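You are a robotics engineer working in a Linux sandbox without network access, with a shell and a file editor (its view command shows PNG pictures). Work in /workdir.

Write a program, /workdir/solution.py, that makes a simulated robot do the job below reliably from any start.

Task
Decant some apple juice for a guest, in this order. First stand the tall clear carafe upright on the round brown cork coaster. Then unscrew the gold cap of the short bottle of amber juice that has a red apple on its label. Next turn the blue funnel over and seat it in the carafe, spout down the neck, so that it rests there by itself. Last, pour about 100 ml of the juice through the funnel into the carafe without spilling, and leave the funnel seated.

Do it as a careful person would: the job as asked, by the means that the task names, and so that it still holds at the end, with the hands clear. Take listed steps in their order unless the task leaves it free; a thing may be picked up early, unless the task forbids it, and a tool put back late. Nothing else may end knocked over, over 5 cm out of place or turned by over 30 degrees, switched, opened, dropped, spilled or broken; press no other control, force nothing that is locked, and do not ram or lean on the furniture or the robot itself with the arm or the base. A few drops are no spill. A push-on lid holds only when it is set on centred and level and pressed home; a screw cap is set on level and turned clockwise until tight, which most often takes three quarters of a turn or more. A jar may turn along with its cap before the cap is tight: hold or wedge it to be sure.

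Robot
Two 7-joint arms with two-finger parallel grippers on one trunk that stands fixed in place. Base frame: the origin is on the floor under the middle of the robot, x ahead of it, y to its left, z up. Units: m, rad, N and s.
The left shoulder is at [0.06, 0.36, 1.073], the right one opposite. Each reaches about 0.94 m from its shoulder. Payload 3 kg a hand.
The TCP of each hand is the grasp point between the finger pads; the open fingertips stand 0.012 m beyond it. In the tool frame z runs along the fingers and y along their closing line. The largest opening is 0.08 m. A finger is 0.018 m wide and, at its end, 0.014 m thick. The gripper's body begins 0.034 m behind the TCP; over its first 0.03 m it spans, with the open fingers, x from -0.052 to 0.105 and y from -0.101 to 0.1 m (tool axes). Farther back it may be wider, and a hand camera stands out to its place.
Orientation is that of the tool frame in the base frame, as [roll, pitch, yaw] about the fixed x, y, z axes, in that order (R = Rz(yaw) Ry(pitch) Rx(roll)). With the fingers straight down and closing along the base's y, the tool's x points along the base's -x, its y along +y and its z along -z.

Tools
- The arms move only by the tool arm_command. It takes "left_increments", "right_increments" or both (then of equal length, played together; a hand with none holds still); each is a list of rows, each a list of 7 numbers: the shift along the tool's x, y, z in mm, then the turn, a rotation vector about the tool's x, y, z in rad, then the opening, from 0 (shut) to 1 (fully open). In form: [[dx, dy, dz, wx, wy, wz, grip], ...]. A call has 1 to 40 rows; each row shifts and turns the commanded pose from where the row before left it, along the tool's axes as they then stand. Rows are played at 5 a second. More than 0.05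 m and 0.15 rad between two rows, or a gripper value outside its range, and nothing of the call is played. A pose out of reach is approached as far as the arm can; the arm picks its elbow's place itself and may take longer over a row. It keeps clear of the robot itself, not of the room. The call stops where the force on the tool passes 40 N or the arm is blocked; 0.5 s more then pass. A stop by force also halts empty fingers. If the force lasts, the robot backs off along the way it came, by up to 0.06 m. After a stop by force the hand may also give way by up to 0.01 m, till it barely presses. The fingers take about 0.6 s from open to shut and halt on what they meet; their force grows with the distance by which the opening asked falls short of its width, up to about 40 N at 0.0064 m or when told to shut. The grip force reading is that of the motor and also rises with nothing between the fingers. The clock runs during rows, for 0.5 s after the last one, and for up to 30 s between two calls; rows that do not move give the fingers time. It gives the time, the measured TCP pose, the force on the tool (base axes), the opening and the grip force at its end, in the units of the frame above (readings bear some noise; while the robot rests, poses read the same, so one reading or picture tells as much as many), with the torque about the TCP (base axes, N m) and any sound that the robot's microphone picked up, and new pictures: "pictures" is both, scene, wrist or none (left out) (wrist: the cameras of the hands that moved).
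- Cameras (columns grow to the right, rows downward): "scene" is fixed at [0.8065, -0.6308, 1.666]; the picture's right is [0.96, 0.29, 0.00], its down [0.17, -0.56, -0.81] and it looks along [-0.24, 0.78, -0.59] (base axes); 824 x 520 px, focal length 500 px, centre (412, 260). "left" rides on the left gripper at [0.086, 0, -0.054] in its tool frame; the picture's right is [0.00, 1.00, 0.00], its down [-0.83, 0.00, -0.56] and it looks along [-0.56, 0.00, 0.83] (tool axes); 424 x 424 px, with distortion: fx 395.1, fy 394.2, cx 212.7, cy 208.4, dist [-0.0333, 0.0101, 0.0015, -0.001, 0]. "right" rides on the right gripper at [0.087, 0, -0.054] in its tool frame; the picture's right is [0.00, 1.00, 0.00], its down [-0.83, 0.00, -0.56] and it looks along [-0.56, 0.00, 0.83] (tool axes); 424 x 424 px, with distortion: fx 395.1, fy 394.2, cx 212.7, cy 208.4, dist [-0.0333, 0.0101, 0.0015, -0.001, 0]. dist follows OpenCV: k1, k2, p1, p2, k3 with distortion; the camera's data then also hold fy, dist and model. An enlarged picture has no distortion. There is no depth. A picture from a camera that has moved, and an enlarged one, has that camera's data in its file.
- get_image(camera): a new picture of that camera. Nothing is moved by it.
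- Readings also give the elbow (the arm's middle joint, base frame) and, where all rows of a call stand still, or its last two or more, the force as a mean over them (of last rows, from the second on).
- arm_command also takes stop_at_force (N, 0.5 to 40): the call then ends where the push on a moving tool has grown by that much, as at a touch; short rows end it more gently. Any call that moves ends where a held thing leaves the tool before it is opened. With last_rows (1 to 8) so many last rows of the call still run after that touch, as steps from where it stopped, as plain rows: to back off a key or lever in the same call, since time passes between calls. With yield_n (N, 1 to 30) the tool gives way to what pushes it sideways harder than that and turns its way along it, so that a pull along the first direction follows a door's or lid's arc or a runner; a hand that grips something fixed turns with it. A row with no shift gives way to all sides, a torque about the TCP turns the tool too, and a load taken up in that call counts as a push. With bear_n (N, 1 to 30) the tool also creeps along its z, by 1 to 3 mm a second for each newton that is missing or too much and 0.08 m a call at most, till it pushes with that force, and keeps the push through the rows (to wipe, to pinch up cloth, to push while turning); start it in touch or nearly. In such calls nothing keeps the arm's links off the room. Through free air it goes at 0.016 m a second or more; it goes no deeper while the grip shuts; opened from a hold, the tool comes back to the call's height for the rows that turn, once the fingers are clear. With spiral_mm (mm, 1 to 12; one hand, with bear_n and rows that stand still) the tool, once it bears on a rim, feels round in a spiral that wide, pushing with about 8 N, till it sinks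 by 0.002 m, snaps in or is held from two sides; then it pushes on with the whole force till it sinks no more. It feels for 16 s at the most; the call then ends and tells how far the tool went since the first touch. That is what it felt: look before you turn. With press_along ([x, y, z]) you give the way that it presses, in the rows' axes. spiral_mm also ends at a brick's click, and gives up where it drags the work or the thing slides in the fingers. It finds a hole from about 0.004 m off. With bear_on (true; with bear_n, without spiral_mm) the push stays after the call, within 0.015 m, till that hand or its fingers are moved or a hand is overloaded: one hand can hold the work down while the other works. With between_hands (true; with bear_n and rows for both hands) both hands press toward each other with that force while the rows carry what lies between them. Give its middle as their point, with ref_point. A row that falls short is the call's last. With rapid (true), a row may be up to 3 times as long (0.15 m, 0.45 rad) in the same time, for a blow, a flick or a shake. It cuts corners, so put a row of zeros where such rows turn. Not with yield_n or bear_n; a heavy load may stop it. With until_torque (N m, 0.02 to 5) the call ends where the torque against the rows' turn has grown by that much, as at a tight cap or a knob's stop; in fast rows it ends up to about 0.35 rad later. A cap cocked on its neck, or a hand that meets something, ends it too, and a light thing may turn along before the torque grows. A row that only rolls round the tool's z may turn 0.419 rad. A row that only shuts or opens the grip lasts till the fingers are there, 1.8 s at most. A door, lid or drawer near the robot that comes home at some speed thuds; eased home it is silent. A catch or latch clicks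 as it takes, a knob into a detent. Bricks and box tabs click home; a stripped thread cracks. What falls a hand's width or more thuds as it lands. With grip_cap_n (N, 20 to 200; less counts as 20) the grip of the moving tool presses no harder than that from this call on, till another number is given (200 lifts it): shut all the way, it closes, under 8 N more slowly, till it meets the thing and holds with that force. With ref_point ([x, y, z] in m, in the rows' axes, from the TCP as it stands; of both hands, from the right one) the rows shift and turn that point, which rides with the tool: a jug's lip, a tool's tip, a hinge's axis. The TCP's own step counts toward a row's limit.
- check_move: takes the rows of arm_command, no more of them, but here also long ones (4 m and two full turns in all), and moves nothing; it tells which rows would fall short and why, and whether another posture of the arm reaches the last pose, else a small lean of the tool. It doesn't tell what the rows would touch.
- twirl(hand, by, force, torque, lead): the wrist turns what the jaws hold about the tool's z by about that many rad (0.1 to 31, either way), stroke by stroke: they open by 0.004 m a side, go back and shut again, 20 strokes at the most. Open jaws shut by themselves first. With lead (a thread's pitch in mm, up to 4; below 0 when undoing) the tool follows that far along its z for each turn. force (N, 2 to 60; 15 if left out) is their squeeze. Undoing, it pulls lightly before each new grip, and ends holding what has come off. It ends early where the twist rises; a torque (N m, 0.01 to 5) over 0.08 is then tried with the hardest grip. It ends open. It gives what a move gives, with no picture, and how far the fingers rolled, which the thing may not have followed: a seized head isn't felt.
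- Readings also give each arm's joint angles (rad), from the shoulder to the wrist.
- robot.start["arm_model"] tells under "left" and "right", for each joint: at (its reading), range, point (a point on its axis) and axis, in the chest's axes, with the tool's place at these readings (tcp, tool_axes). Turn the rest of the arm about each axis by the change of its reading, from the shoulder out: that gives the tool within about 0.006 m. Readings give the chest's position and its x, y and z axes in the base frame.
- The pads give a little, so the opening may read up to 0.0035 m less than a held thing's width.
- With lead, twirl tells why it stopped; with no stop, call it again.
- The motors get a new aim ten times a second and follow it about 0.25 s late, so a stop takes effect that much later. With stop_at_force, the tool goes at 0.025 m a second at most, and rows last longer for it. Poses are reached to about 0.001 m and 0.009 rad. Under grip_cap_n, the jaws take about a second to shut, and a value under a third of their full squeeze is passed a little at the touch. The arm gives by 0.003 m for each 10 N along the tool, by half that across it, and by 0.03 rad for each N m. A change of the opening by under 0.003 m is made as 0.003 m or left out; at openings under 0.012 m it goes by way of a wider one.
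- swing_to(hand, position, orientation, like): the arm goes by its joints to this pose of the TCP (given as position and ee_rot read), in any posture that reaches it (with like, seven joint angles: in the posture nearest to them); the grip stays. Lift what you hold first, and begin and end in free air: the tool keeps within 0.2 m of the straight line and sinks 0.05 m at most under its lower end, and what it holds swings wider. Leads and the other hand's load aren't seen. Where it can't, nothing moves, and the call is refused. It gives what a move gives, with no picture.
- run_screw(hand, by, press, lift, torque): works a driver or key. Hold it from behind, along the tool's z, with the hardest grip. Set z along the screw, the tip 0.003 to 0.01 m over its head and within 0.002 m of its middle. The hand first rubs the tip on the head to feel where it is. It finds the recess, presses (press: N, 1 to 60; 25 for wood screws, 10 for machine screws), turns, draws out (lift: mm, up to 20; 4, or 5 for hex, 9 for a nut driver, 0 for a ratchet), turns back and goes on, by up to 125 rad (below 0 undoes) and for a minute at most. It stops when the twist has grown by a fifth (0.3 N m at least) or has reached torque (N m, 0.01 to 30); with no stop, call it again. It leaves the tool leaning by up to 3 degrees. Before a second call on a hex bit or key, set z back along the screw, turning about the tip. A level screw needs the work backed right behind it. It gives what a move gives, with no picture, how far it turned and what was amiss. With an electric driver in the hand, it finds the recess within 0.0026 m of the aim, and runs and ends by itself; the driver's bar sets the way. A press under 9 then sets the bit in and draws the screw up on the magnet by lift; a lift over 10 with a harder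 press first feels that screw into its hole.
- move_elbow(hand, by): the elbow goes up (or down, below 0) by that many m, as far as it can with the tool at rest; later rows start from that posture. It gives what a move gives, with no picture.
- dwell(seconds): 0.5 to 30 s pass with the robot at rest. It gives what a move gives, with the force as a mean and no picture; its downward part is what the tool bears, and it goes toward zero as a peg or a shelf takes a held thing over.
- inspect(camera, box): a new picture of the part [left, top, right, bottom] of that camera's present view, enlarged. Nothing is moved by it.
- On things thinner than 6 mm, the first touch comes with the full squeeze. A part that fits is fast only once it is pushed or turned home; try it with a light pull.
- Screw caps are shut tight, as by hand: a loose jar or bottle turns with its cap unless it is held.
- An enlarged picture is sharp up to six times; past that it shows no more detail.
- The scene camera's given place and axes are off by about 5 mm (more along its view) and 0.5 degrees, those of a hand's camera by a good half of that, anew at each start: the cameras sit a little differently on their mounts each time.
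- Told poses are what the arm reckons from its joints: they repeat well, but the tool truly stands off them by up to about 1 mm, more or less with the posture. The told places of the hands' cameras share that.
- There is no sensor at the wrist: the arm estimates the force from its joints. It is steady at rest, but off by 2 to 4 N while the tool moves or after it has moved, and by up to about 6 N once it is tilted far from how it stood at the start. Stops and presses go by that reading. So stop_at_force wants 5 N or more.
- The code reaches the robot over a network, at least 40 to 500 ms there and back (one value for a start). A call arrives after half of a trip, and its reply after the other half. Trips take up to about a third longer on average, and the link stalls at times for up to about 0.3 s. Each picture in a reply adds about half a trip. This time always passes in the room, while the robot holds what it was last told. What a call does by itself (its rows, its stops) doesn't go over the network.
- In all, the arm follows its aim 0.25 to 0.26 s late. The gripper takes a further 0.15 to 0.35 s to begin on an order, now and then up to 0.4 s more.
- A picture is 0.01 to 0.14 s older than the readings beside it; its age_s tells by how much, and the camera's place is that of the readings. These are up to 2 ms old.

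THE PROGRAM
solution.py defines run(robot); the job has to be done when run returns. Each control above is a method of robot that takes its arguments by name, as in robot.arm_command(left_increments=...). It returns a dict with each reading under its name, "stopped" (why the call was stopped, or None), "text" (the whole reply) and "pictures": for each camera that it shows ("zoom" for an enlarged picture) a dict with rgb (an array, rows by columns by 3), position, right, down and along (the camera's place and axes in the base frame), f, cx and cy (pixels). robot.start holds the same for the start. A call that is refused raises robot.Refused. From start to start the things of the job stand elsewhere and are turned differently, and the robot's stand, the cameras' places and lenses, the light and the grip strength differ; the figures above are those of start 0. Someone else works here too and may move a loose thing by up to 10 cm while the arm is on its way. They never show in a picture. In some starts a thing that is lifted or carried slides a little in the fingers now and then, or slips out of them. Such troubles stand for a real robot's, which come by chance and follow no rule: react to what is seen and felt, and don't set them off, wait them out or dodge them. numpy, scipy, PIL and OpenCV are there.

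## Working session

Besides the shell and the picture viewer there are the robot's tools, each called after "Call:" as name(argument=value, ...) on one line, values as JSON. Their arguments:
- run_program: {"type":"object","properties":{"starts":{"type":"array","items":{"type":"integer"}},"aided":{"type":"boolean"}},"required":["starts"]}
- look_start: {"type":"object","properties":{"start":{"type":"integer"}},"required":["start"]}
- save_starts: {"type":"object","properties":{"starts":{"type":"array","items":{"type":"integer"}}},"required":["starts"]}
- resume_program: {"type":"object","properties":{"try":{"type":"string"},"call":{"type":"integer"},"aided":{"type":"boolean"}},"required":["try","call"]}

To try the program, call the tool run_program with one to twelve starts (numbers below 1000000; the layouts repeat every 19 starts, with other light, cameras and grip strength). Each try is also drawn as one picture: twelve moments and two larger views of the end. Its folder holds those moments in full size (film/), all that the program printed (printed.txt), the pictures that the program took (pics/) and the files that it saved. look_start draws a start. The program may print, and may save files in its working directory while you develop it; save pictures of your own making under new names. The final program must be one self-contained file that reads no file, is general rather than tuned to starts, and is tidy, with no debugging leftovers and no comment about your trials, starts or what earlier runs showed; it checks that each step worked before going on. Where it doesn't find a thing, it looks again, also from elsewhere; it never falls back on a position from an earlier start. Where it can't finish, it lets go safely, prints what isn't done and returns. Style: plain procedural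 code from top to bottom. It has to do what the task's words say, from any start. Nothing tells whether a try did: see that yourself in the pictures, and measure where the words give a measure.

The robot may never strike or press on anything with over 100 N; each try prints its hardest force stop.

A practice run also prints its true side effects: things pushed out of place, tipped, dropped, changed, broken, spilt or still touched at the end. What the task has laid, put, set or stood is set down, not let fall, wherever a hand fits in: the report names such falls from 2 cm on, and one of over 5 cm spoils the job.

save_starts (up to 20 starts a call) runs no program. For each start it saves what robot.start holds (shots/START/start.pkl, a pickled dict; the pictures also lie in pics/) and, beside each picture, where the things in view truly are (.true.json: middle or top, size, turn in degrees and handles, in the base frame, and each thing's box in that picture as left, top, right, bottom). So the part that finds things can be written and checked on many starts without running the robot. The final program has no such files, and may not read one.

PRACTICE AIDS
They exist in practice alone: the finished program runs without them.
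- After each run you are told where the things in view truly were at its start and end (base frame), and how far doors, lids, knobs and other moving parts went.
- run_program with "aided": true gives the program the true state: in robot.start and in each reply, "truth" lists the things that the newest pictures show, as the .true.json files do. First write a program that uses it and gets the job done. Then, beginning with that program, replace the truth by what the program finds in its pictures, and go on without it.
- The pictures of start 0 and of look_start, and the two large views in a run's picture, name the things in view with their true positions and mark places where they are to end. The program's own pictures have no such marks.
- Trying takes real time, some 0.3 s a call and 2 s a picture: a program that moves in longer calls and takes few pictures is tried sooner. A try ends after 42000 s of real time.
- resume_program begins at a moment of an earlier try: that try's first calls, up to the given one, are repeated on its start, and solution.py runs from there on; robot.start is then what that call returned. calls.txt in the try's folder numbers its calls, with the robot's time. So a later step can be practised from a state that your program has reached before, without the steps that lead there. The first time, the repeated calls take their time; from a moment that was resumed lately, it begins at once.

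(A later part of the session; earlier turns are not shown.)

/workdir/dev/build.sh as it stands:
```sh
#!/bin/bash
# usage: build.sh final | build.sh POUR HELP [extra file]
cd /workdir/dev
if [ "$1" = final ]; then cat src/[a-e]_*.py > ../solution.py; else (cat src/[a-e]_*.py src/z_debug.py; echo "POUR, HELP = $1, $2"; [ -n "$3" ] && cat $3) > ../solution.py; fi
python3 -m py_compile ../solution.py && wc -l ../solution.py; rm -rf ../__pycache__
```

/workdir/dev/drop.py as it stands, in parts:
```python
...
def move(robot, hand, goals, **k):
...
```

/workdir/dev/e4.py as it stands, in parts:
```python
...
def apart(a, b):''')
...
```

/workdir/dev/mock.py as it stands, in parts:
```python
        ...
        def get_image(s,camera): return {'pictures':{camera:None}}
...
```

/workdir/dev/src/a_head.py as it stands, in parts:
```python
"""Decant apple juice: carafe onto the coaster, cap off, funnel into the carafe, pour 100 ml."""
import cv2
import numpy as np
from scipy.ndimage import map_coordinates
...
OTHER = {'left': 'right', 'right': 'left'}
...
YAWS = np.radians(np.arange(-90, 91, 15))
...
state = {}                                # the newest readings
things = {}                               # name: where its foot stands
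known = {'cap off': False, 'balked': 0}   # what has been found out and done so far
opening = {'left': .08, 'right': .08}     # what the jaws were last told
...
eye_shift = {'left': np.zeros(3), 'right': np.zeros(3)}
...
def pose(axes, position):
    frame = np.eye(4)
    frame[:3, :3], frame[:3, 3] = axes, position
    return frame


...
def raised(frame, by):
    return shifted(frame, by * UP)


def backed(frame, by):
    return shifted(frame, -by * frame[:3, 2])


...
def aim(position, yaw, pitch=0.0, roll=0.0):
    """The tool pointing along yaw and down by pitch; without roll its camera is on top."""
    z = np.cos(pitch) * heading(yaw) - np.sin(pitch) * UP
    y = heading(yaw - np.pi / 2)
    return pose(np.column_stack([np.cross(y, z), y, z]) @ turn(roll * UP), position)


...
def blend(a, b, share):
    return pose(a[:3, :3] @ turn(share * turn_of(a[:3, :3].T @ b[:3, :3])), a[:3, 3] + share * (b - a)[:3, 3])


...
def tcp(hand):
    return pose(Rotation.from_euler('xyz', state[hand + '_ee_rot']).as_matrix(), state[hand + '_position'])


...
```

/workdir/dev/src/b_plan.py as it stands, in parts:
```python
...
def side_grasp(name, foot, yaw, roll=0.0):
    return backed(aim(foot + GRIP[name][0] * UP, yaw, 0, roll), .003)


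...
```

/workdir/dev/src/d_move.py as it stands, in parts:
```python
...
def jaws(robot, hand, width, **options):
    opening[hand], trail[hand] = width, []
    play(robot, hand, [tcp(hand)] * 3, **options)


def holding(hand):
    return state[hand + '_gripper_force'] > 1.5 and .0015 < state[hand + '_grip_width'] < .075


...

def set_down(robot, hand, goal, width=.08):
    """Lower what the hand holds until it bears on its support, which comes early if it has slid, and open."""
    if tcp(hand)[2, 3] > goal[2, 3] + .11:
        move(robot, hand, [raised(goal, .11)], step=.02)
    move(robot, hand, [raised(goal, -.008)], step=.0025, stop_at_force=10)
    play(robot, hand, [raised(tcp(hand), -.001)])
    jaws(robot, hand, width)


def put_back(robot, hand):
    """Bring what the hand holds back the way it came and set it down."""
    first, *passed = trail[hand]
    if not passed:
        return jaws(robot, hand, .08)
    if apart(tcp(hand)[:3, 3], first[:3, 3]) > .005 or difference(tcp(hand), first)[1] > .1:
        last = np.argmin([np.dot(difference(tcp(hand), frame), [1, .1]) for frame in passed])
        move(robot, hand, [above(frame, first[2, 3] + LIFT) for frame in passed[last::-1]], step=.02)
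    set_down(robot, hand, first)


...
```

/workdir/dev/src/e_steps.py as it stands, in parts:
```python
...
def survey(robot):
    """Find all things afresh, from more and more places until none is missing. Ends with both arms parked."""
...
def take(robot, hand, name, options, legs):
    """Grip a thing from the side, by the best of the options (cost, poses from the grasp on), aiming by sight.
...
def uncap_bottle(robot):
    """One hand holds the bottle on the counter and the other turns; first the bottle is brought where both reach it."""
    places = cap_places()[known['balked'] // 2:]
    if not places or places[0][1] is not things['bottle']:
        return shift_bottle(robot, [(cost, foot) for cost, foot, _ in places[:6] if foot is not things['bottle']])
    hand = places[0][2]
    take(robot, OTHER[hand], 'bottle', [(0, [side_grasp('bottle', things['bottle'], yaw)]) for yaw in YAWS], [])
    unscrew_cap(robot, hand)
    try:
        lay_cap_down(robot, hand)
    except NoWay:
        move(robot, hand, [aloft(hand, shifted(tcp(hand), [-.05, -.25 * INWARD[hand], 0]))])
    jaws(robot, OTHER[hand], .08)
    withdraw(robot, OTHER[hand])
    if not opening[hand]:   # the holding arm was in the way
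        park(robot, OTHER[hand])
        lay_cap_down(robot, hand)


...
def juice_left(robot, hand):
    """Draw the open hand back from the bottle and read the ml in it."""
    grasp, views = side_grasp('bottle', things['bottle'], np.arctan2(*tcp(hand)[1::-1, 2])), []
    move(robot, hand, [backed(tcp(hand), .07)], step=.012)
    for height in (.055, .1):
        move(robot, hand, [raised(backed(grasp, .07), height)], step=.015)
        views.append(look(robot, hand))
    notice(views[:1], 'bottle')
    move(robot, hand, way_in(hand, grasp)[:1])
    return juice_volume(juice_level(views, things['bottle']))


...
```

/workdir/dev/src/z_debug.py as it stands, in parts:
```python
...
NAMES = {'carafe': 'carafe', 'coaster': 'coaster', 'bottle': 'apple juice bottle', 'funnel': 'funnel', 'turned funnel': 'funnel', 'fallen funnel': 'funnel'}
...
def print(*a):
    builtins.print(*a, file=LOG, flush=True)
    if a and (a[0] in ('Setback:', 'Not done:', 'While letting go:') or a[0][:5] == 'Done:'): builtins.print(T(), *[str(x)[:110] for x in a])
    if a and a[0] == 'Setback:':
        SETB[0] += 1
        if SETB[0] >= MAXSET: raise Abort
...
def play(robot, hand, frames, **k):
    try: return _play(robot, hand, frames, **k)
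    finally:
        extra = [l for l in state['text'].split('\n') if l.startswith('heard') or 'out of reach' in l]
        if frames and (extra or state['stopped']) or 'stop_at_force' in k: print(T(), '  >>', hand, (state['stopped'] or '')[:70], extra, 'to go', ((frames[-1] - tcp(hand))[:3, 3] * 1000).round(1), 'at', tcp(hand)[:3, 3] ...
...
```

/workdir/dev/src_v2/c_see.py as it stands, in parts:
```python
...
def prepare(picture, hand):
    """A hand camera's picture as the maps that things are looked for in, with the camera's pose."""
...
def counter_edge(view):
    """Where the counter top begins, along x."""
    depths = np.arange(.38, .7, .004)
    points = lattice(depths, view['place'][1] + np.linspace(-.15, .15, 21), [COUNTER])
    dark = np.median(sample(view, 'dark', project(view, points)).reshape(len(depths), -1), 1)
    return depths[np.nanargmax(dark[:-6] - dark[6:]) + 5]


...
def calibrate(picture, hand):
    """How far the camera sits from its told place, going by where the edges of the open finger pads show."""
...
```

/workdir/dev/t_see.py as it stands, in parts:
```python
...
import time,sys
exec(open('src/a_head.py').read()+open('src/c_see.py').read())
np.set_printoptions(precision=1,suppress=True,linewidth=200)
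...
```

```bash
cd /workdir/dev; cat > cling.py <<'E'
def cur(h, name):
    t = {x['name']: x for x in state['truth']}[NAMES[name]]
    return (np.linalg.inv(tcp(h)) @ [*t['centre'], 1])[:3] * 1000, t
def _run(robot):
    state.update(robot.start)
    rng = np.random.default_rng(int(abs(state['left_position'][0]) * 1e5 + abs(state['right_position'][1]) * 1e4))
    pictures = {hand: robot.get_image(camera=hand)['pictures'][hand] for hand in OTHER}
    for hand, picture in pictures.items(): eye_shift[hand] = calibrate(picture, hand)
    known['edge'] = np.mean([counter_edge(prepare(picture, hand)) for hand, picture in pictures.items()])
    for name, h, N in (('bottle', 'left', 90), ('carafe', 'right', 40)):
        survey(robot)
        take(robot, h, name, [(0, [side_grasp(name, things[name], yaw)]) for yaw in YAWS], [])
        g0 = tcp(h); yaw0 = np.arctan2(*g0[1::-1, 2]); n = 0
        for i in range(N):
            force = rng.choice([200, 200, 25]) if i else 200; dz = rng.uniform(-.001, .008)
            if i:
                t = cur(h, name)[1]
                g = backed(aim(np.array([*(t['centre'][:2] + rng.normal(0, .0005, 2)), g0[2, 3]]), yaw0 + rng.uniform(-.27, .27), rng.normal(0, .01), rng.normal(0, .01)), dz)
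                try: move(robot, h, [g], step=.01)
                except Setback: continue
                jaws(robot, h, 0, grip_cap_n=int(force))
                z = cur(h, name)[0][2]
                if apart(g[:3, 3], g0[:3, 3]) > .012: play(robot, h, [blend(g, pose(g[:3, :3], g0[:3, 3]), s) for s in (.3, .6, 1)])
            else: z = 3
            w = state[h + '_grip_width']
            jaws(robot, h, .08, **({} if i else dict(pictures='both'))); p, t = cur(h, name)
            k = 0; hist = []
            if abs(p[1]) > 6 or t['tilt'] > 1:
                n += 1; place = tcp(h)
                for k in range(8):
                    move(robot, h, [backed(place, .035)], step=.006)
                    jaws(robot, h, .046, grip_cap_n=20)
                    hist.append((cur(h, name)[0].round().tolist(), cur(h, name)[1]['tilt'], state[h + '_grip_width']))
                    if not holding(h): jaws(robot, h, .08); break
                    move(robot, h, [place], step=.006)
                    jaws(robot, h, .08)
            print('S', name, force, '%.1f %.1f %.1f %d' % (z, w * 1000, p[1], (t['yaw'] - np.degrees(np.arctan2(*tcp(h)[1::-1, 2]))) % 30), k, hist)
        builtins.print(name, n)
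E
./build.sh 0 0 cling.py
```

```text
1346 ../solution.py
```

Call:
run_program(starts=[0,1,3,4,5,6,7,8], aided=true)

```text
start 0: the program ran to its end; ended at 654 s after 425 calls; force stops 0; side effects: none; picture: runs/035_start0/film.png
truly, at the start (base frame, m): carafe middle [0.645, -0.03, 1.045], turned -90.0 degrees; coaster middle [0.729, 0.086, 0.923], turned -177.0 degrees; apple juice bottle middle [0.795, 0.304, 1.016], turned -71.0 degrees; funnel middle [0.765, -0.16, 0.982], turned -90.0 degrees
truly, at the end (base frame, m): carafe middle [0.647, -0.034, 1.045], turned -94.0 degrees; coaster middle [0.729, 0.086, 0.923], turned -177.0 degrees; apple juice bottle middle [0.8, 0.308, 1.016], turned -69.0 degrees; funnel middle [0.765, -0.16, 0.982], turned -90.0 degrees; bar spoon middle [0.94, -0.011, 0.932], turned -95.0 degrees; apple juice bottle cap middle [0.8, 0.308, 1.106], turned -69.0 degrees; measuring teaspoon middle [0.899, 0.235, 0.923], turned -81.0 degrees
bottle 0
carafe 1

start 1: the program ran to its end; ended at 687 s after 428 calls; force stops 0; side effects: none; picture: runs/035_start1/film.png
truly, at the start (base frame, m): carafe middle [0.595, -0.08, 1.045], turned -90.0 degrees; coaster middle [0.749, 0.059, 0.923], turned 170.0 degrees; apple juice bottle middle [0.622, 0.033, 1.016], turned 59.0 degrees; funnel middle [0.715, -0.21, 0.982], turned -90.0 degrees; apple juice bottle cap middle [0.622, 0.033, 1.106], turned 59.0 degrees
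truly, at the end (base frame, m): carafe middle [0.598, -0.081, 1.045], turned -101.0 degrees; coaster middle [0.749, 0.059, 0.923], turned 170.0 degrees; apple juice bottle middle [0.614, 0.031, 1.016], turned 71.0 degrees; funnel middle [0.715, -0.21, 0.982], turned -90.0 degrees; apple juice bottle cap middle [0.614, 0.031, 1.106], turned 71.0 degrees; bar spoon middle [0.89, -0.061, 0.932], turned -95.0 degrees; measuring teaspoon middle [0.849, 0.185, 0.923], turned -81.0 degrees
bottle 1
carafe 1

start 3: the program ran to its end; ended at 768 s after 445 calls; force stops 0; side effects: none; picture: runs/035_start3/film.png
truly, at the start (base frame, m): carafe middle [0.595, -0.03, 1.045], turned -90.0 degrees; coaster middle [0.67, 0.136, 0.923], turned 145.0 degrees; apple juice bottle middle [0.727, 0.484, 1.016], turned 9.0 degrees; funnel middle [0.715, -0.16, 0.982], turned -90.0 degrees; apple juice bottle cap middle [0.727, 0.484, 1.106], turned 9.0 degrees
truly, at the end (base frame, m): carafe middle [0.59, -0.034, 1.045], turned -90.0 degrees; coaster middle [0.67, 0.136, 0.923], turned 145.0 degrees; apple juice bottle middle [0.719, 0.483, 1.016], turned 35.0 degrees; funnel middle [0.715, -0.16, 0.982], turned -90.0 degrees; bar spoon middle [0.89, -0.011, 0.932], turned -95.0 degrees; measuring teaspoon middle [0.849, 0.235, 0.923], turned -81.0 degrees
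bottle 7
carafe 0

start 4: the program ran to its end; ended at 836 s after 440 calls; force stops 0; side effects: none; picture: runs/035_start4/film.png
truly, at the start (base frame, m): carafe middle [0.545, -0.13, 1.045], turned -90.0 degrees; coaster middle [0.677, 0.039, 0.923], turned 136.0 degrees; apple juice bottle middle [0.697, 0.367, 1.016], turned -153.0 degrees; funnel middle [0.665, -0.26, 0.982], turned -90.0 degrees; apple juice bottle cap middle [0.697, 0.367, 1.106], turned -153.0 degrees
truly, at the end (base frame, m): carafe middle [0.541, -0.131, 1.045], turned -72.0 degrees; coaster middle [0.677, 0.039, 0.923], turned 136.0 degrees; apple juice bottle middle [0.699, 0.365, 1.016], turned -152.0 degrees; funnel middle [0.665, -0.26, 0.982], turned -90.0 degrees; bar spoon middle [0.84, -0.111, 0.932], turned -95.0 degrees; measuring teaspoon middle [0.799, 0.135, 0.923], turned -81.0 degrees
bottle 4
carafe 2

start 5: the program ran to its end; ended at 712 s after 441 calls; force stops 0; side effects: none; picture: runs/035_start5/film.png
truly, at the start (base frame, m): carafe middle [0.545, -0.08, 1.045], turned -90.0 degrees; coaster middle [0.591, 0.049, 0.923], turned 177.0 degrees; apple juice bottle middle [0.692, 0.146, 1.016], turned 169.0 degrees; funnel middle [0.665, -0.21, 0.982], turned -90.0 degrees; apple juice bottle cap middle [0.692, 0.146, 1.106], turned 169.0 degrees
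truly, at the end (base frame, m): carafe middle [0.544, -0.082, 1.045], turned -87.0 degrees; coaster middle [0.591, 0.049, 0.923], turned 177.0 degrees; apple juice bottle middle [0.696, 0.143, 1.016], turned 151.0 degrees; funnel middle [0.665, -0.21, 0.982], turned -90.0 degrees; apple juice bottle cap middle [0.696, 0.143, 1.106], turned 151.0 degrees; bar spoon middle [0.84, -0.061, 0.932], turned -95.0 degrees; measuring teaspoon middle [0.799, 0.185, 0.923], turned -81.0 degrees
bottle 2
carafe 3

start 6: the program crashed; ended at 357 s after 226 calls; force stops 0; side effects: apple juice is still touched; picture: runs/035_start6/film.png
truly, at the start (base frame, m): carafe middle [0.645, -0.03, 1.045], turned -90.0 degrees; coaster middle [0.826, 0.065, 0.923], turned -140.0 degrees; apple juice bottle middle [0.64, 0.451, 1.016], turned 69.0 degrees; funnel middle [0.765, -0.16, 0.982], turned -90.0 degrees
truly, at the end (base frame, m): carafe middle [0.645, -0.03, 1.045], turned -90.0 degrees; coaster middle [0.826, 0.065, 0.923], turned -140.0 degrees; apple juice bottle middle [0.627, 0.444, 1.017], turned 68.0 degrees; funnel middle [0.765, -0.16, 0.982], turned -90.0 degrees; apple juice bottle cap middle [0.628, 0.446, 1.107], turned 69.0 degrees; measuring teaspoon middle [0.899, 0.235, 0.923], turned -81.0 degrees; measuring jug middle [0.97, 0.423, 0.974], turned -78.0 degrees; measuring tablespoon middle [0.983, 0.226, 0.925], turned -86.0 degrees
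Traceback (most recent call last):
  File "solution.py", line 1304, in run
    try: _run(robot)
         ~~~~^^^^^^^
  File "solution.py", line 1340, in _run
    jaws(robot, h, .046, grip_cap_n=20)
    ~~~~^^^^^^^^^^^^^^^^^^^^^^^^^^^^^^^
  File "solution.py", line 564, in jaws
    play(robot, hand, [tcp(hand)] * 3, **options)
    ~~~~^^^^^^^^^^^^^^^^^^^^^^^^^^^^^^^^^^^^^^^^^
  File "solution.py", line 1279, in play
    try: return _play(robot, hand, frames, **k)
                ~~~~~^^^^^^^^^^^^^^^^^^^^^^^^^^
  File "solution.py", line 542, in play
    raise Setback(state['stopped'])
<run_path>.Setback: stopped in row 2 (left hand): the held thing left the tool; the commanded pose is now the measured one

start 7: the program ran to its end; ended at 750 s after 436 calls; force stops 0; side effects: none; picture: runs/035_start7/film.png
truly, at the start (base frame, m): carafe middle [0.595, -0.03, 1.045], turned -90.0 degrees; coaster middle [0.734, 0.095, 0.923], turned -53.0 degrees; apple juice bottle middle [0.579, 0.377, 1.016], turned 30.0 degrees; funnel middle [0.715, -0.16, 0.982], turned -90.0 degrees; apple juice bottle cap middle [0.579, 0.377, 1.106], turned 30.0 degrees
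truly, at the end (base frame, m): carafe middle [0.596, -0.032, 1.045], turned -90.0 degrees; coaster middle [0.734, 0.095, 0.923], turned -53.0 degrees; apple juice bottle middle [0.583, 0.374, 1.016], turned 36.0 degrees; funnel middle [0.715, -0.16, 0.982], turned -90.0 degrees; bar spoon middle [0.89, -0.011, 0.932], turned -95.0 degrees; apple juice bottle cap middle [0.583, 0.374, 1.106], turned 36.0 degrees; measuring teaspoon middle [0.849, 0.235, 0.923], turned -81.0 degrees
bottle 4
carafe 0

start 8: the program ran to its end; ended at 691 s after 439 calls; force stops 0; side effects: none; picture: runs/035_start8/film.png
truly, at the start (base frame, m): carafe middle [0.595, -0.13, 1.045], turned -90.0 degrees; coaster middle [0.775, -0.09, 0.923], turned -47.0 degrees; apple juice bottle middle [0.701, 0.133, 1.016], turned -2.0 degrees; funnel middle [0.715, -0.26, 0.982], turned -90.0 degrees; apple juice bottle cap middle [0.701, 0.133, 1.106], turned -2.0 degrees
truly, at the end (base frame, m): carafe middle [0.592, -0.131, 1.045], turned -90.0 degrees; coaster middle [0.775, -0.09, 0.923], turned -47.0 degrees; apple juice bottle middle [0.711, 0.141, 1.016], turned 4.0 degrees; funnel middle [0.715, -0.26, 0.982], turned -90.0 degrees; apple juice bottle cap middle [0.711, 0.141, 1.106], turned 4.0 degrees; bar spoon middle [0.89, -0.111, 0.932], turned -95.0 degrees; measuring teaspoon middle [0.849, 0.135, 0.923], turned -81.0 degrees
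bottle 5
carafe 0
```

```bash
cd /workdir; cat runs/035_*/log.txt | grep '^S ' | awk '{print $2,$3}' | sort | uniq -c; for f in runs/035_*; do echo $f; grep '^S ' $f/log.txt | grep -v '\[\]$' | cut -c1-260; done
```

```text
    487 bottle 200
    207 bottle 25
    195 carafe 200
     85 carafe 25
runs/035_start0
S carafe 25 4.0 54.3 14.2 12 0 [([-72.0, 14.0, 39.0], 0, 0.0459)]
runs/035_start1
S bottle 200 4.5 59.1 -9.8 3 0 [([16.0, -10.0, 41.0], 0, 0.0459)]
S carafe 200 1.0 54.5 14.0 8 0 [([-70.0, 10.0, 33.0], 3, 0.0459)]
runs/035_start3
S bottle 200 -1.0 58.0 -9.1 17 0 [([18.0, -3.0, 36.0], 3, 0.046)]
S bottle 25 5.0 58.3 9.8 20 0 [([16.0, 9.0, 40.0], 0, 0.0477)]
S bottle 200 5.2 58.9 -9.9 21 0 [([16.0, -8.0, 37.0], 2, 0.0464)]
S bottle 200 2.7 58.7 -6.7 7 0 [([16.0, -6.0, 39.0], 0, 0.0474)]
S bottle 200 7.2 57.1 8.3 26 0 [([15.0, 8.0, 37.0], 0, 0.046)]
S bottle 25 2.4 58.8 -10.0 6 0 [([15.0, -11.0, 43.0], 0, 0.046)]
S bottle 200 2.2 59.2 -8.0 3 0 [([17.0, -7.0, 37.0], 0, 0.046)]
runs/035_start4
S bottle 200 5.0 59.0 9.0 29 0 [([17.0, 9.0, 42.0], 0, 0.0451)]
S bottle 25 4.2 59.0 -6.0 23 0 [([17.0, -6.0, 37.0], 0, 0.0451)]
S bottle 200 3.6 58.6 -10.5 13 0 [([16.0, -11.0, 42.0], 0, 0.0475)]
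S bottle 200 5.4 58.3 9.4 22 0 [([16.0, 9.0, 39.0], 0, 0.0451)]
S carafe 200 1.9 55.0 10.4 2 0 [([-71.0, 6.0, 33.0], 1, 0.0454)]
S carafe 200 0.0 55.0 7.5 12 0 [([-71.0, 5.0, 31.0], 2, 0.0456)]
runs/035_start5
S bottle 200 5.0 59.0 9.4 24 0 [([16.0, 10.0, 43.0], 0, 0.0461)]
S bottle 200 1.1 58.0 9.7 28 0 [([16.0, 10.0, 41.0], 0, 0.0461)]
S carafe 200 2.1 54.7 11.8 0 0 [([-73.0, 10.0, 35.0], 0, 0.0461)]
S carafe 25 5.8 54.4 6.6 11 0 [([-73.0, 6.0, 36.0], 0, 0.0461)]
S carafe 200 6.4 55.1 -11.6 0 0 [([-73.0, -11.0, 40.0], 0, 0.0461)]
runs/035_start6
S bottle 200 4.5 58.5 -10.5 11 0 [([16.0, -10.0, 41.0], 0, 0.0477)]
S bottle 200 -1.3 58.2 -10.3 1 1 [([17.0, -0.0, -3.0], 0, 0.0592), ([15.0, -0.0, 31.0], 0, 0.045)]
runs/035_start7
S bottle 25 4.3 59.0 9.5 10 0 [([16.0, 5.0, 35.0], 1, 0.0454)]
S bottle 200 -0.4 57.8 -10.4 20 0 [([15.0, -7.0, 37.0], 1, 0.046)]
S bottle 25 3.4 59.0 10.6 12 0 [([16.0, 4.0, 35.0], 1, 0.0454)]
S bottle 200 6.4 57.8 6.1 17 0 [([15.0, 6.0, 40.0], 0, 0.0477)]
runs/035_start8
S bottle 200 4.8 59.0 -10.2 4 0 [([16.0, -10.0, 44.0], 0, 0.045)]
S bottle 200 3.1 58.8 10.0 3 0 [([17.0, 4.0, 35.0], 3, 0.0458)]
S bottle 200 4.4 59.3 9.8 25 0 [([15.0, 10.0, 43.0], 0, 0.045)]
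S bottle 200 1.3 59.0 10.2 19 0 [([16.0, 10.0, 40.0], 0, 0.045)]
S bottle 25 6.4 59.5 -11.4 24 0 [([16.0, -8.0, 37.0], 1, 0.0455)]
```

```bash
cd /workdir/dev; cat ed.py; cat > e1.py <<'E'
import re
def sub(f,a,b):
    s=open(f).read(); assert s.count(a)==1,(f,a,s.count(a)); open(f,'w').write(s.replace(a,b))
D='src/d_move.py'; E='src/e_steps.py'
sub(D,'''def set_down(robot, hand, goal, width=.08):
    """Lower what the hand holds until it bears on its support, which comes early if it has slid, and open."""''',
'''def release(robot, hand, width=.08):
    """Open the hand, draw it back a little and feel whether the thing clings to a finger; if so, put it back."""
    place, held = tcp(hand), state[hand + '_grip_width']
    for _ in range(8):
        jaws(robot, hand, width)
        move(robot, hand, [backed(place, .042)], step=.006)
        with suppress(Setback):   # the squeeze may itself set the thing free
            jaws(robot, hand, max(.012, held - .01), grip_cap_n=200)
        if not holding(hand):
            break
        move(robot, hand, [place], step=.006)
    jaws(robot, hand, width)


def set_down(robot, hand, goal, width=.08):
    """Lower what the hand holds until it bears on its support, which comes early if it has slid, and let it go."""''')
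sub(D,'''    play(robot, hand, [raised(tcp(hand), -.001)])
    jaws(robot, hand, width)''','''    play(robot, hand, [raised(tcp(hand), -.001)])
    release(robot, hand, width)''')
sub(D,'''        return jaws(robot, hand, .08)
    if apart''','''        return release(robot, hand)
    if apart''')
sub(E,'''    jaws(robot, OTHER[hand], .08)
    withdraw''','''    release(robot, OTHER[hand])
    withdraw''')
sub(E,'''[backed(tcp(hand), .07)], step=.012)
    for height''','''[backed(tcp(hand), .03)], step=.012)
    for height''')
sub('src/a_head.py','import cv2\n','from contextlib import suppress\n\nimport cv2\n')
E
python e1.py; python mkres.py 30 40 "exp(robot)"; cat > rel2.py <<'E'
def cur(h='left'):
    t = {x['name']: x for x in state['truth']}['apple juice bottle']
    return ((np.linalg.inv(tcp(h)) @ [*t['centre'], 1])[:3] * 1000).round(1), t['tilt']
_jaws = jaws
def jaws(robot, h, w, **k):
    try: _jaws(robot, h, w, **k)
    finally: builtins.print('jaws', round(w, 3), cur(), state['left_grip_width'], state['left_gripper_force'], state['left_ft_force'], state['stopped'])
def exp(robot):
    h = 'left'; opening[h] = 0; robot.get_image(camera='left'); state['left_grip_width'] = .058
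    release(robot, h)
E
cat rel2.py >> res.py; ./build.sh 0 0 res.py; tail -5 ../runs/035_start6/calls.txt
```

```text
def sub(f,*pairs):
    p='/workdir/dev/src/'+f if not f.startswith('/') else f
    s=open(p).read()
    for a,b in zip(pairs[::2],pairs[1::2]):
        assert s.count(a)==1,(s.count(a),a)
        s=s.replace(a,b)
    open(p,'w').write(s)
def redef(f,name,new):
    import re
    p='/workdir/dev/src/'+f; s=open(p).read()
    m=re.search(r'^def '+name+r'\(.*?(?=\n\n\n|\Z)',s,re.S|re.M); assert m,name
    t=s[:m.start()]+new.strip('\n')+s[m.end():] if new else s[:m.start()]+s[m.end():].lstrip('\n')
    open(p,'w').write(t.rstrip('\n')+'\n')
1340 ../solution.py
222 348.8 s arm_command
223 350.6 s arm_command
224 352.6 s arm_command
225 354.4 s arm_command
226 356.9 s arm_command
```

Call:
resume_program(try="030_start40", call=256, aided=true)

```text
start 40: the program ran to its end; ended at 602 s after 9 calls; force stops 0; side effects: none; picture: runs/036_start40/film.png
truly, at the start (base frame, m): carafe middle [0.645, -0.13, 1.045], turned -90.0 degrees; coaster middle [0.815, -0.045, 0.923], turned 128.0 degrees; apple juice bottle middle [0.84, 0.252, 1.016], turned 165.0 degrees; funnel middle [0.765, -0.26, 0.982], turned -90.0 degrees
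truly, at the end (base frame, m): carafe middle [0.814, -0.048, 1.051], turned -91.0 degrees; apple juice bottle middle [0.731, 0.247, 1.016], turned 156.0 degrees; funnel middle [0.809, -0.057, 1.154], turned -115.0 degrees; measuring teaspoon middle [0.899, 0.135, 0.923], turned -81.0 degrees; apple juice bottle cap middle [0.653, 0.46, 0.93], turned 130.0 degrees; measuring jug middle [0.97, 0.323, 0.974], turned -78.0 degrees; measuring tablespoon middle [0.982, 0.126, 0.925], turned -86.0 degrees; single shot measure middle [1.085, 0.125, 0.933], turned -100.0 degrees; bar spoon middle [0.94, -0.111, 0.932], turned -95.0 degrees
jaws 0.08 (array([ 16.3, -10.8,  -4.5]), 0) 0.0797 0.1 [3.5, 0.8, 5.7] None
jaws 0.048 (array([16.6, -0.9,  2.9]), 0) 0.0575 52.3 [2.2, 3.6, 5.9] None
jaws 0.08 (array([15.2, -9.9, -4.6]), 0) 0.0799 0.0 [2.0, 1.7, 2.3] None
jaws 0.048 (array([15.7, -4.3, 33.1]), 0) 0.048 0.1 [3.3, 1.3, 2.6] None
jaws 0.08 (array([15.6, -4.2, 33.1]), 0) 0.0799 0.0 [3.2, 1.3, 2.7] None
```

Call:
resume_program(try="035_start6", call=223, aided=true)

```text
start 6: the program ran to its end; ended at 358 s after 5 calls; force stops 0; side effects: none; picture: runs/037_start6/film.png
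truly, at the start (base frame, m): carafe middle [0.645, -0.03, 1.045], turned -90.0 degrees; coaster middle [0.826, 0.065, 0.923], turned -140.0 degrees; apple juice bottle middle [0.64, 0.451, 1.016], turned 69.0 degrees; funnel middle [0.765, -0.16, 0.982], turned -90.0 degrees
truly, at the end (base frame, m): carafe middle [0.645, -0.03, 1.045], turned -90.0 degrees; coaster middle [0.826, 0.065, 0.923], turned -140.0 degrees; apple juice bottle middle [0.624, 0.442, 1.016], turned 69.0 degrees; funnel middle [0.765, -0.16, 0.982], turned -90.0 degrees; apple juice bottle cap middle [0.624, 0.442, 1.106], turned 69.0 degrees; measuring teaspoon middle [0.899, 0.235, 0.923], turned -81.0 degrees; measuring jug middle [0.97, 0.423, 0.974], turned -78.0 degrees; measuring tablespoon middle [0.983, 0.226, 0.925], turned -86.0 degrees
jaws 0.08 (array([16. , -0. , -5.4]), 0) 0.0796 0.0 [-2.9, -2.2, 2.3] None
jaws 0.048 (array([16.1, -0.5, 35.2]), 0) 0.0476 0.0 [-1.8, -0.6, -0.5] None
jaws 0.08 (array([16.1, -0.8, 34.1]), 0) 0.0796 0.0 [-1.8, -0.9, -0.2] None
```

```bash
cd /workdir/dev; python - <<'E'
from ed import *
sub('d_move.py','max(.012, held - .01), grip_cap_n=200)','max(.012, held - .01), grip_cap_n=20)',
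'''        move(robot, hand, [place], step=.006)
    jaws(robot, hand, width)''','''        move(robot, hand, [place], step=.006)
    jaws(robot, hand, width, grip_cap_n=200)''')
E
./build.sh 0 0 res.py; cat src/b_plan.py
```

```text
1340 ../solution.py


# ---------------------------------------------------------------- planning

def chain(hand, postures):
    """For each posture: the tool's pose, a point on each joint's axis, and those axes."""
    model = state['arm_model'][hand]
    axes = np.tile(np.transpose(state['chest axes']), (len(postures), 1, 1))
    origin = np.tile(state['chest position'], (len(postures), 1))
    points, directions = [], []
    for j in range(7):
        axis, point = unit(np.array(model['axis'][j])), np.array(model['point'][j])
        points.append(axes @ point + origin)
        directions.append(axes @ axis)
        skew, angle = np.cross(np.eye(3), axis), (postures[:, j] - model['at'][j])[:, None, None]
        axes = axes @ (np.eye(3) + np.sin(angle) * skew + (1 - np.cos(angle)) * (skew @ skew))
        origin = points[-1] - axes @ point
    tools = np.tile(np.eye(4), (len(postures), 1, 1))
    tools[:, :3, :3], tools[:, :3, 3] = axes @ np.transpose(model['tool_axes']), axes @ np.array(model['tcp']) + origin
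    return tools, np.stack(points, 1), np.stack(directions, 1)


def solve(hand, goals, postures, steps, centring=0.0):
    """Damped least squares from these postures to the goals; gives the postures and what they miss by."""
    low, high = np.transpose(state['arm_model'][hand]['range'])
    for i in range(steps + 1):
        tools, points, directions = chain(hand, postures)
        miss = np.hstack([(goals - tools)[:, :3, 3], .3 * turn_of(goals[:, :3, :3] @ tools[:, :3, :3].swapaxes(1, 2))])
        if i == steps:
            return postures, np.linalg.norm(miss, axis=1)
        jacobian = np.concatenate([np.cross(directions, tools[:, None, :3, 3] - points), .3 * directions], 2)
        drift = -centring * (i < steps - 2) * ((2 * postures - low - high) / (high - low)) ** 3
        rest = (miss - np.einsum('nji,nj->ni', jacobian, drift))[..., None]
        step = drift + (jacobian @ np.linalg.solve(jacobian.swapaxes(1, 2) @ jacobian + 2e-4 * np.eye(6), rest))[..., 0]
        postures = np.clip(postures + step / np.maximum(1, np.abs(step).max(1, keepdims=True) / .4), low, high)


def lead_ins(hand, goals):
    """Ways high up from the present posture to each of the postures that reach a goal, and each way's goal."""
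    seeds = np.array([[0, 0, 0, 1.9, forearm, wrist, roll]
                      for forearm, wrist in ((-2, .8), (0, 1.2), (2, .8)) for roll in (-2.3, .3)])
    found, miss = solve(hand, np.repeat(goals, len(seeds), 0), np.tile(seeds, (len(goals), 1)), 50, .3)
    found = found.reshape(len(goals), -1, 7)
    repeated = np.triu(np.abs(found[:, :, None] - found[:, None]).max(3) < .5, 1).any(1)
    which, seed = np.nonzero((miss.reshape(len(goals), -1) < .002) & ~repeated)
    stages = np.linspace(joints(hand), found[which, seed], 7, axis=1)
    ways = chain(hand, stages.reshape(-1, 7))[0].reshape(-1, 7, 4, 4)
    ways[..., 2, 3] = np.maximum(ways[..., 2, 3], min(tcp(hand)[2, 3], HOVER) - .03)
    ways[:, 0], ways[:, -1] = tcp(hand), goals[which]
    return ways, which


def spheres(hand, postures, load=EMPTY):
    """Centres and radii of spheres that cover the forearm, the hand and last its load."""
    tools, points, directions = chain(hand, postures)
    wrist, elbow, aside = points[:, 5], points[:, 3], INWARD[hand] * directions[:, 5]
    back = directions[:, 4] * np.sign(np.sum(directions[:, 4] * (elbow - wrist), 1, keepdims=True))
    arm = [wrist + a * aside + b * back for a, b in ((0, 0), (.075, 0), (.075, .1), (.03, .19), (0, .29))] + [elbow]
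    riding = np.vstack([HAND, load])
    centres = riding[:, :3] @ tools[:, :3, :3].swapaxes(1, 2) + tools[:, None, :3, 3]
    return np.concatenate([np.stack(arm, 1), centres], 1), np.concatenate([FOREARM, riding[:, 3]])


def distance_table(profile):
    """The distance to a solid of revolution by height (from 0.2 m under its foot) and radius, in 2 mm cells."""
    corners = np.array([(0, 0)] + [(r, z) for z, r in profile] + [(0, profile[-1][0])]) + [0, .2]
    free = cv2.fillPoly(np.full((400, 200), 255, np.uint8), [np.int32(np.round(corners / .002))], 0)
    return cv2.distanceTransform(free, cv2.DIST_L2, 0) * .002


DISTANCE = {name: distance_table(profile) for name, profile in PROFILE.items()}


def room(centres, radii, obstacles):
    """The least gap between each set of spheres and the obstacles."""
    gap = np.ones(centres.shape[:-1])
    for name, foot in obstacles.items():
        row = np.clip((centres[..., 2] - foot[2] + .201) / .002, 0, 399).astype(int)
        gap = np.minimum(gap, DISTANCE[name][row, np.minimum(apart(centres, foot) / .002, 199).astype(int)])
    return (gap - radii).min(-1)


def follow(hand, routes, postures, legs, alone):
    """Play routes of poses on the arm's model. Gives the end postures and the least margins: 1 is ample, 0 none.

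    legs gives the obstacles and the load for each stretch; alone leaves the other arm out."""
    low, high = np.transpose(state['arm_model'][hand]['range'])
    low = np.maximum(low, [-9, -9, -9, .5, -9, .1, -9])   # the elbow stays bent, the hand off the forearm
    (other,), other_radii = spheres(OTHER[hand], joints(OTHER[hand])[None])
    postures, margins = postures.copy(), np.full((len(routes), 6), 1.5)
    for leg, (obstacles, load) in enumerate(legs if len(routes) else []):
        a, b = routes[:, leg], routes[:, leg + 1]
        shift, twist = (b - a)[:, :3, 3], turn_of(a[:, :3, :3].swapaxes(1, 2) @ b[:, :3, :3])
        strides = np.maximum(np.linalg.norm(shift, axis=1) / .03, np.linalg.norm(twist, axis=1) / .15) + .1
        count = 1 + int(strides.max())
        for share in np.arange(1, count + 1) / count:
            live = margins.min(1) > 0
            if not live.any():
                return postures, margins
            goals = a[live]
            goals[:, :3, 3] += share * shift[live]
            goals[:, :3, :3] = goals[:, :3, :3] @ turn(share * twist[live])
            reached, miss = solve(hand, goals, postures[live], 2)
            centres, radii = spheres(hand, reached, load)
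            squares = (centres ** 2).sum(2)[..., None] + (other ** 2).sum(1) - 2 * centres @ other.T
            margins[live] = np.minimum(margins[live], np.column_stack([
                np.minimum(reached - low, high - reached).min(1) / .3,
                room(centres, radii, obstacles) / .03,
                ((centres[..., 2] - radii)[:, :len(radii) - len(load)].min(1) - COUNTER) / .02,
                (np.sqrt(np.abs(squares)) - other_radii - radii[:, None] + alone).min((1, 2)) / .04,
                2 - miss / .002,
                (.6 - np.abs(reached - postures[live]).max(1) * count / strides[live]) / .25]))
            postures[live] = reached
    return postures, margins


def rate(hand, routes, legs, alone=False):
    """A score for each route (about 1 is good, 0 impossible) and the poses that lead to its beginning."""
    routes, now = np.array(routes), joints(hand)
    beginnings, index = np.unique(routes[:, 0].round(6), axis=0, return_inverse=True)
    if np.allclose(beginnings, tcp(hand), atol=1e-4):
        leads, goal = beginnings[:1, None], np.zeros(1)
    else:
        leads, goal = lead_ins(hand, beginnings)
    arrived, early = follow(hand, leads, np.tile(now, (len(leads), 1)), [(besides(), EMPTY)] * (leads.shape[1] - 1), False)
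    which, lead = np.nonzero((index.reshape(-1, 1) == goal) & (early.min(1) > 0))
    margins = np.minimum(early[lead], follow(hand, routes[which], arrived[lead], legs, alone)[1]).clip(0)
    total = np.minimum(margins.min(1), 1) * (1 + .1 * margins.mean(1) - .01 * np.abs(arrived[lead] - now).sum(1))
    scores, ways = np.zeros(len(routes)), [[] for _ in routes]
    for i in np.argsort(total):
        scores[which[i]], ways[which[i]] = total[i], list(leads[lead[i], 1:])
    return scores, ways


def besides(*names):
    return {name: foot for name, foot in things.items() if name not in names + ('coaster',)}


def side_grasp(name, foot, yaw, roll=0.0):
    return backed(aim(foot + GRIP[name][0] * UP, yaw, 0, roll), .003)


def load_of(name):
    """A thing in a side grasp as spheres in the tool frame."""
    heights, radii = np.transpose(PROFILE[name])
    levels = np.linspace(.01, heights[-1] - .01, 7)
    return np.array([(z - GRIP[name][0], 0, .003, np.interp(z, heights, radii)) for z in levels])


def way_in(hand, grasp):
    """From high up to a grasp, by two poses from which the hand's camera sees the thing."""
    return [aloft(hand, backed(grasp, .11)), raised(backed(grasp, .11), .08), raised(backed(grasp, .07), .055), grasp]


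def way_out(hand, grasp):
    return [backed(grasp, .075), aloft(hand, backed(grasp, .075))]


def carries(start, end):
    """Ways (cost, poses) from a grasp to over another pose: low and straight, low and bent to a side, or high."""
    aside = np.cross(UP, unit((end - start)[:3, 3]))
    for bend, height in ((0, LIFT), (.06, LIFT), (-.06, LIFT), (.12, LIFT), (-.12, LIFT), (0, .29)):
        way = [start] + [shifted(blend(start, end, share), bend * aside) for share in (.15, .85)] + [end]
        depths = [frame[0, 3] for frame in way]
        stray = max(0, known['edge'] + .04 - min(depths)) + max(depths) - max(depths[0], depths[-1])
        yield abs(bend) + 5 * stray + 2 * height, [raised(frame, height) for frame in way]
```

Call:
resume_program(try="030_start40", call=256, aided=true)

```text
start 40: the program ran to its end; ended at 605 s after 9 calls; force stops 0; side effects: none; picture: runs/038_start40/film.png
truly, at the start (base frame, m): carafe middle [0.645, -0.13, 1.045], turned -90.0 degrees; coaster middle [0.815, -0.045, 0.923], turned 128.0 degrees; apple juice bottle middle [0.84, 0.252, 1.016], turned 165.0 degrees; funnel middle [0.765, -0.26, 0.982], turned -90.0 degrees
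truly, at the end (base frame, m): carafe middle [0.814, -0.048, 1.051], turned -91.0 degrees; apple juice bottle middle [0.73, 0.249, 1.016], turned 155.0 degrees; funnel middle [0.809, -0.057, 1.154], turned -115.0 degrees; measuring teaspoon middle [0.899, 0.135, 0.923], turned -81.0 degrees; apple juice bottle cap middle [0.653, 0.46, 0.93], turned 130.0 degrees; measuring jug middle [0.97, 0.323, 0.974], turned -78.0 degrees; measuring tablespoon middle [0.982, 0.126, 0.925], turned -86.0 degrees; single shot measure middle [1.085, 0.125, 0.933], turned -100.0 degrees; bar spoon middle [0.94, -0.111, 0.932], turned -95.0 degrees
jaws 0.08 (array([ 15.3, -10.8,  -4.5]), 0) 0.0797 0.1 [2.9, 0.6, 6.1] None
jaws 0.048 (array([16.6, -0.5,  2.5]), 0) 0.0575 16.4 [4.2, 4.5, 7.1] None
jaws 0.08 (array([ 15.7, -10.8,  -4.4]), 0) 0.0797 0.4 [1.7, 1.7, 2.4] None
jaws 0.048 (array([16.9, -6.5, 33.4]), 0) 0.0496 0.1 [2.6, 2.8, 2.3] None
jaws 0.08 (array([15.9, -6.5, 33.5]), 0) 0.0797 0.1 [3.5, 2.2, 2.8] None
```

```bash
cd /workdir/dev; ./build.sh final; awk 'length>120' ../solution.py | wc -l; awk 'length>120 {print FILENAME": "FNR": "length}' src/[a-e]_*.py; python -m pyflakes ../solution.py 2>&1 | head; cat mall.sh; nproc
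```

```text
1239 ../solution.py
11
src/b_plan.py: 125: 123
src/c_see.py: 37: 123
src/c_see.py: 52: 121
src/c_see.py: 55: 123
src/d_move.py: 177: 121
src/e_steps.py: 150: 127
src/e_steps.py: 169: 122
src/e_steps.py: 246: 130
src/e_steps.py: 359: 126
src/e_steps.py: 364: 130
src/e_steps.py: 456: 123
python3.13: No module named pyflakes
export OMP_NUM_THREADS=1 OPENBLAS_NUM_THREADS=1; cd /workdir/dev
(timeout 570 python3 mock.py "range(0,10)" $1 > o1.txt 2>&1 & timeout 570 python3 mock.py "range(10,19)" $1 > o2.txt 2>&1; wait); cat o1.txt o2.txt | sed 's/array//g' | cut -c1-380
2
```

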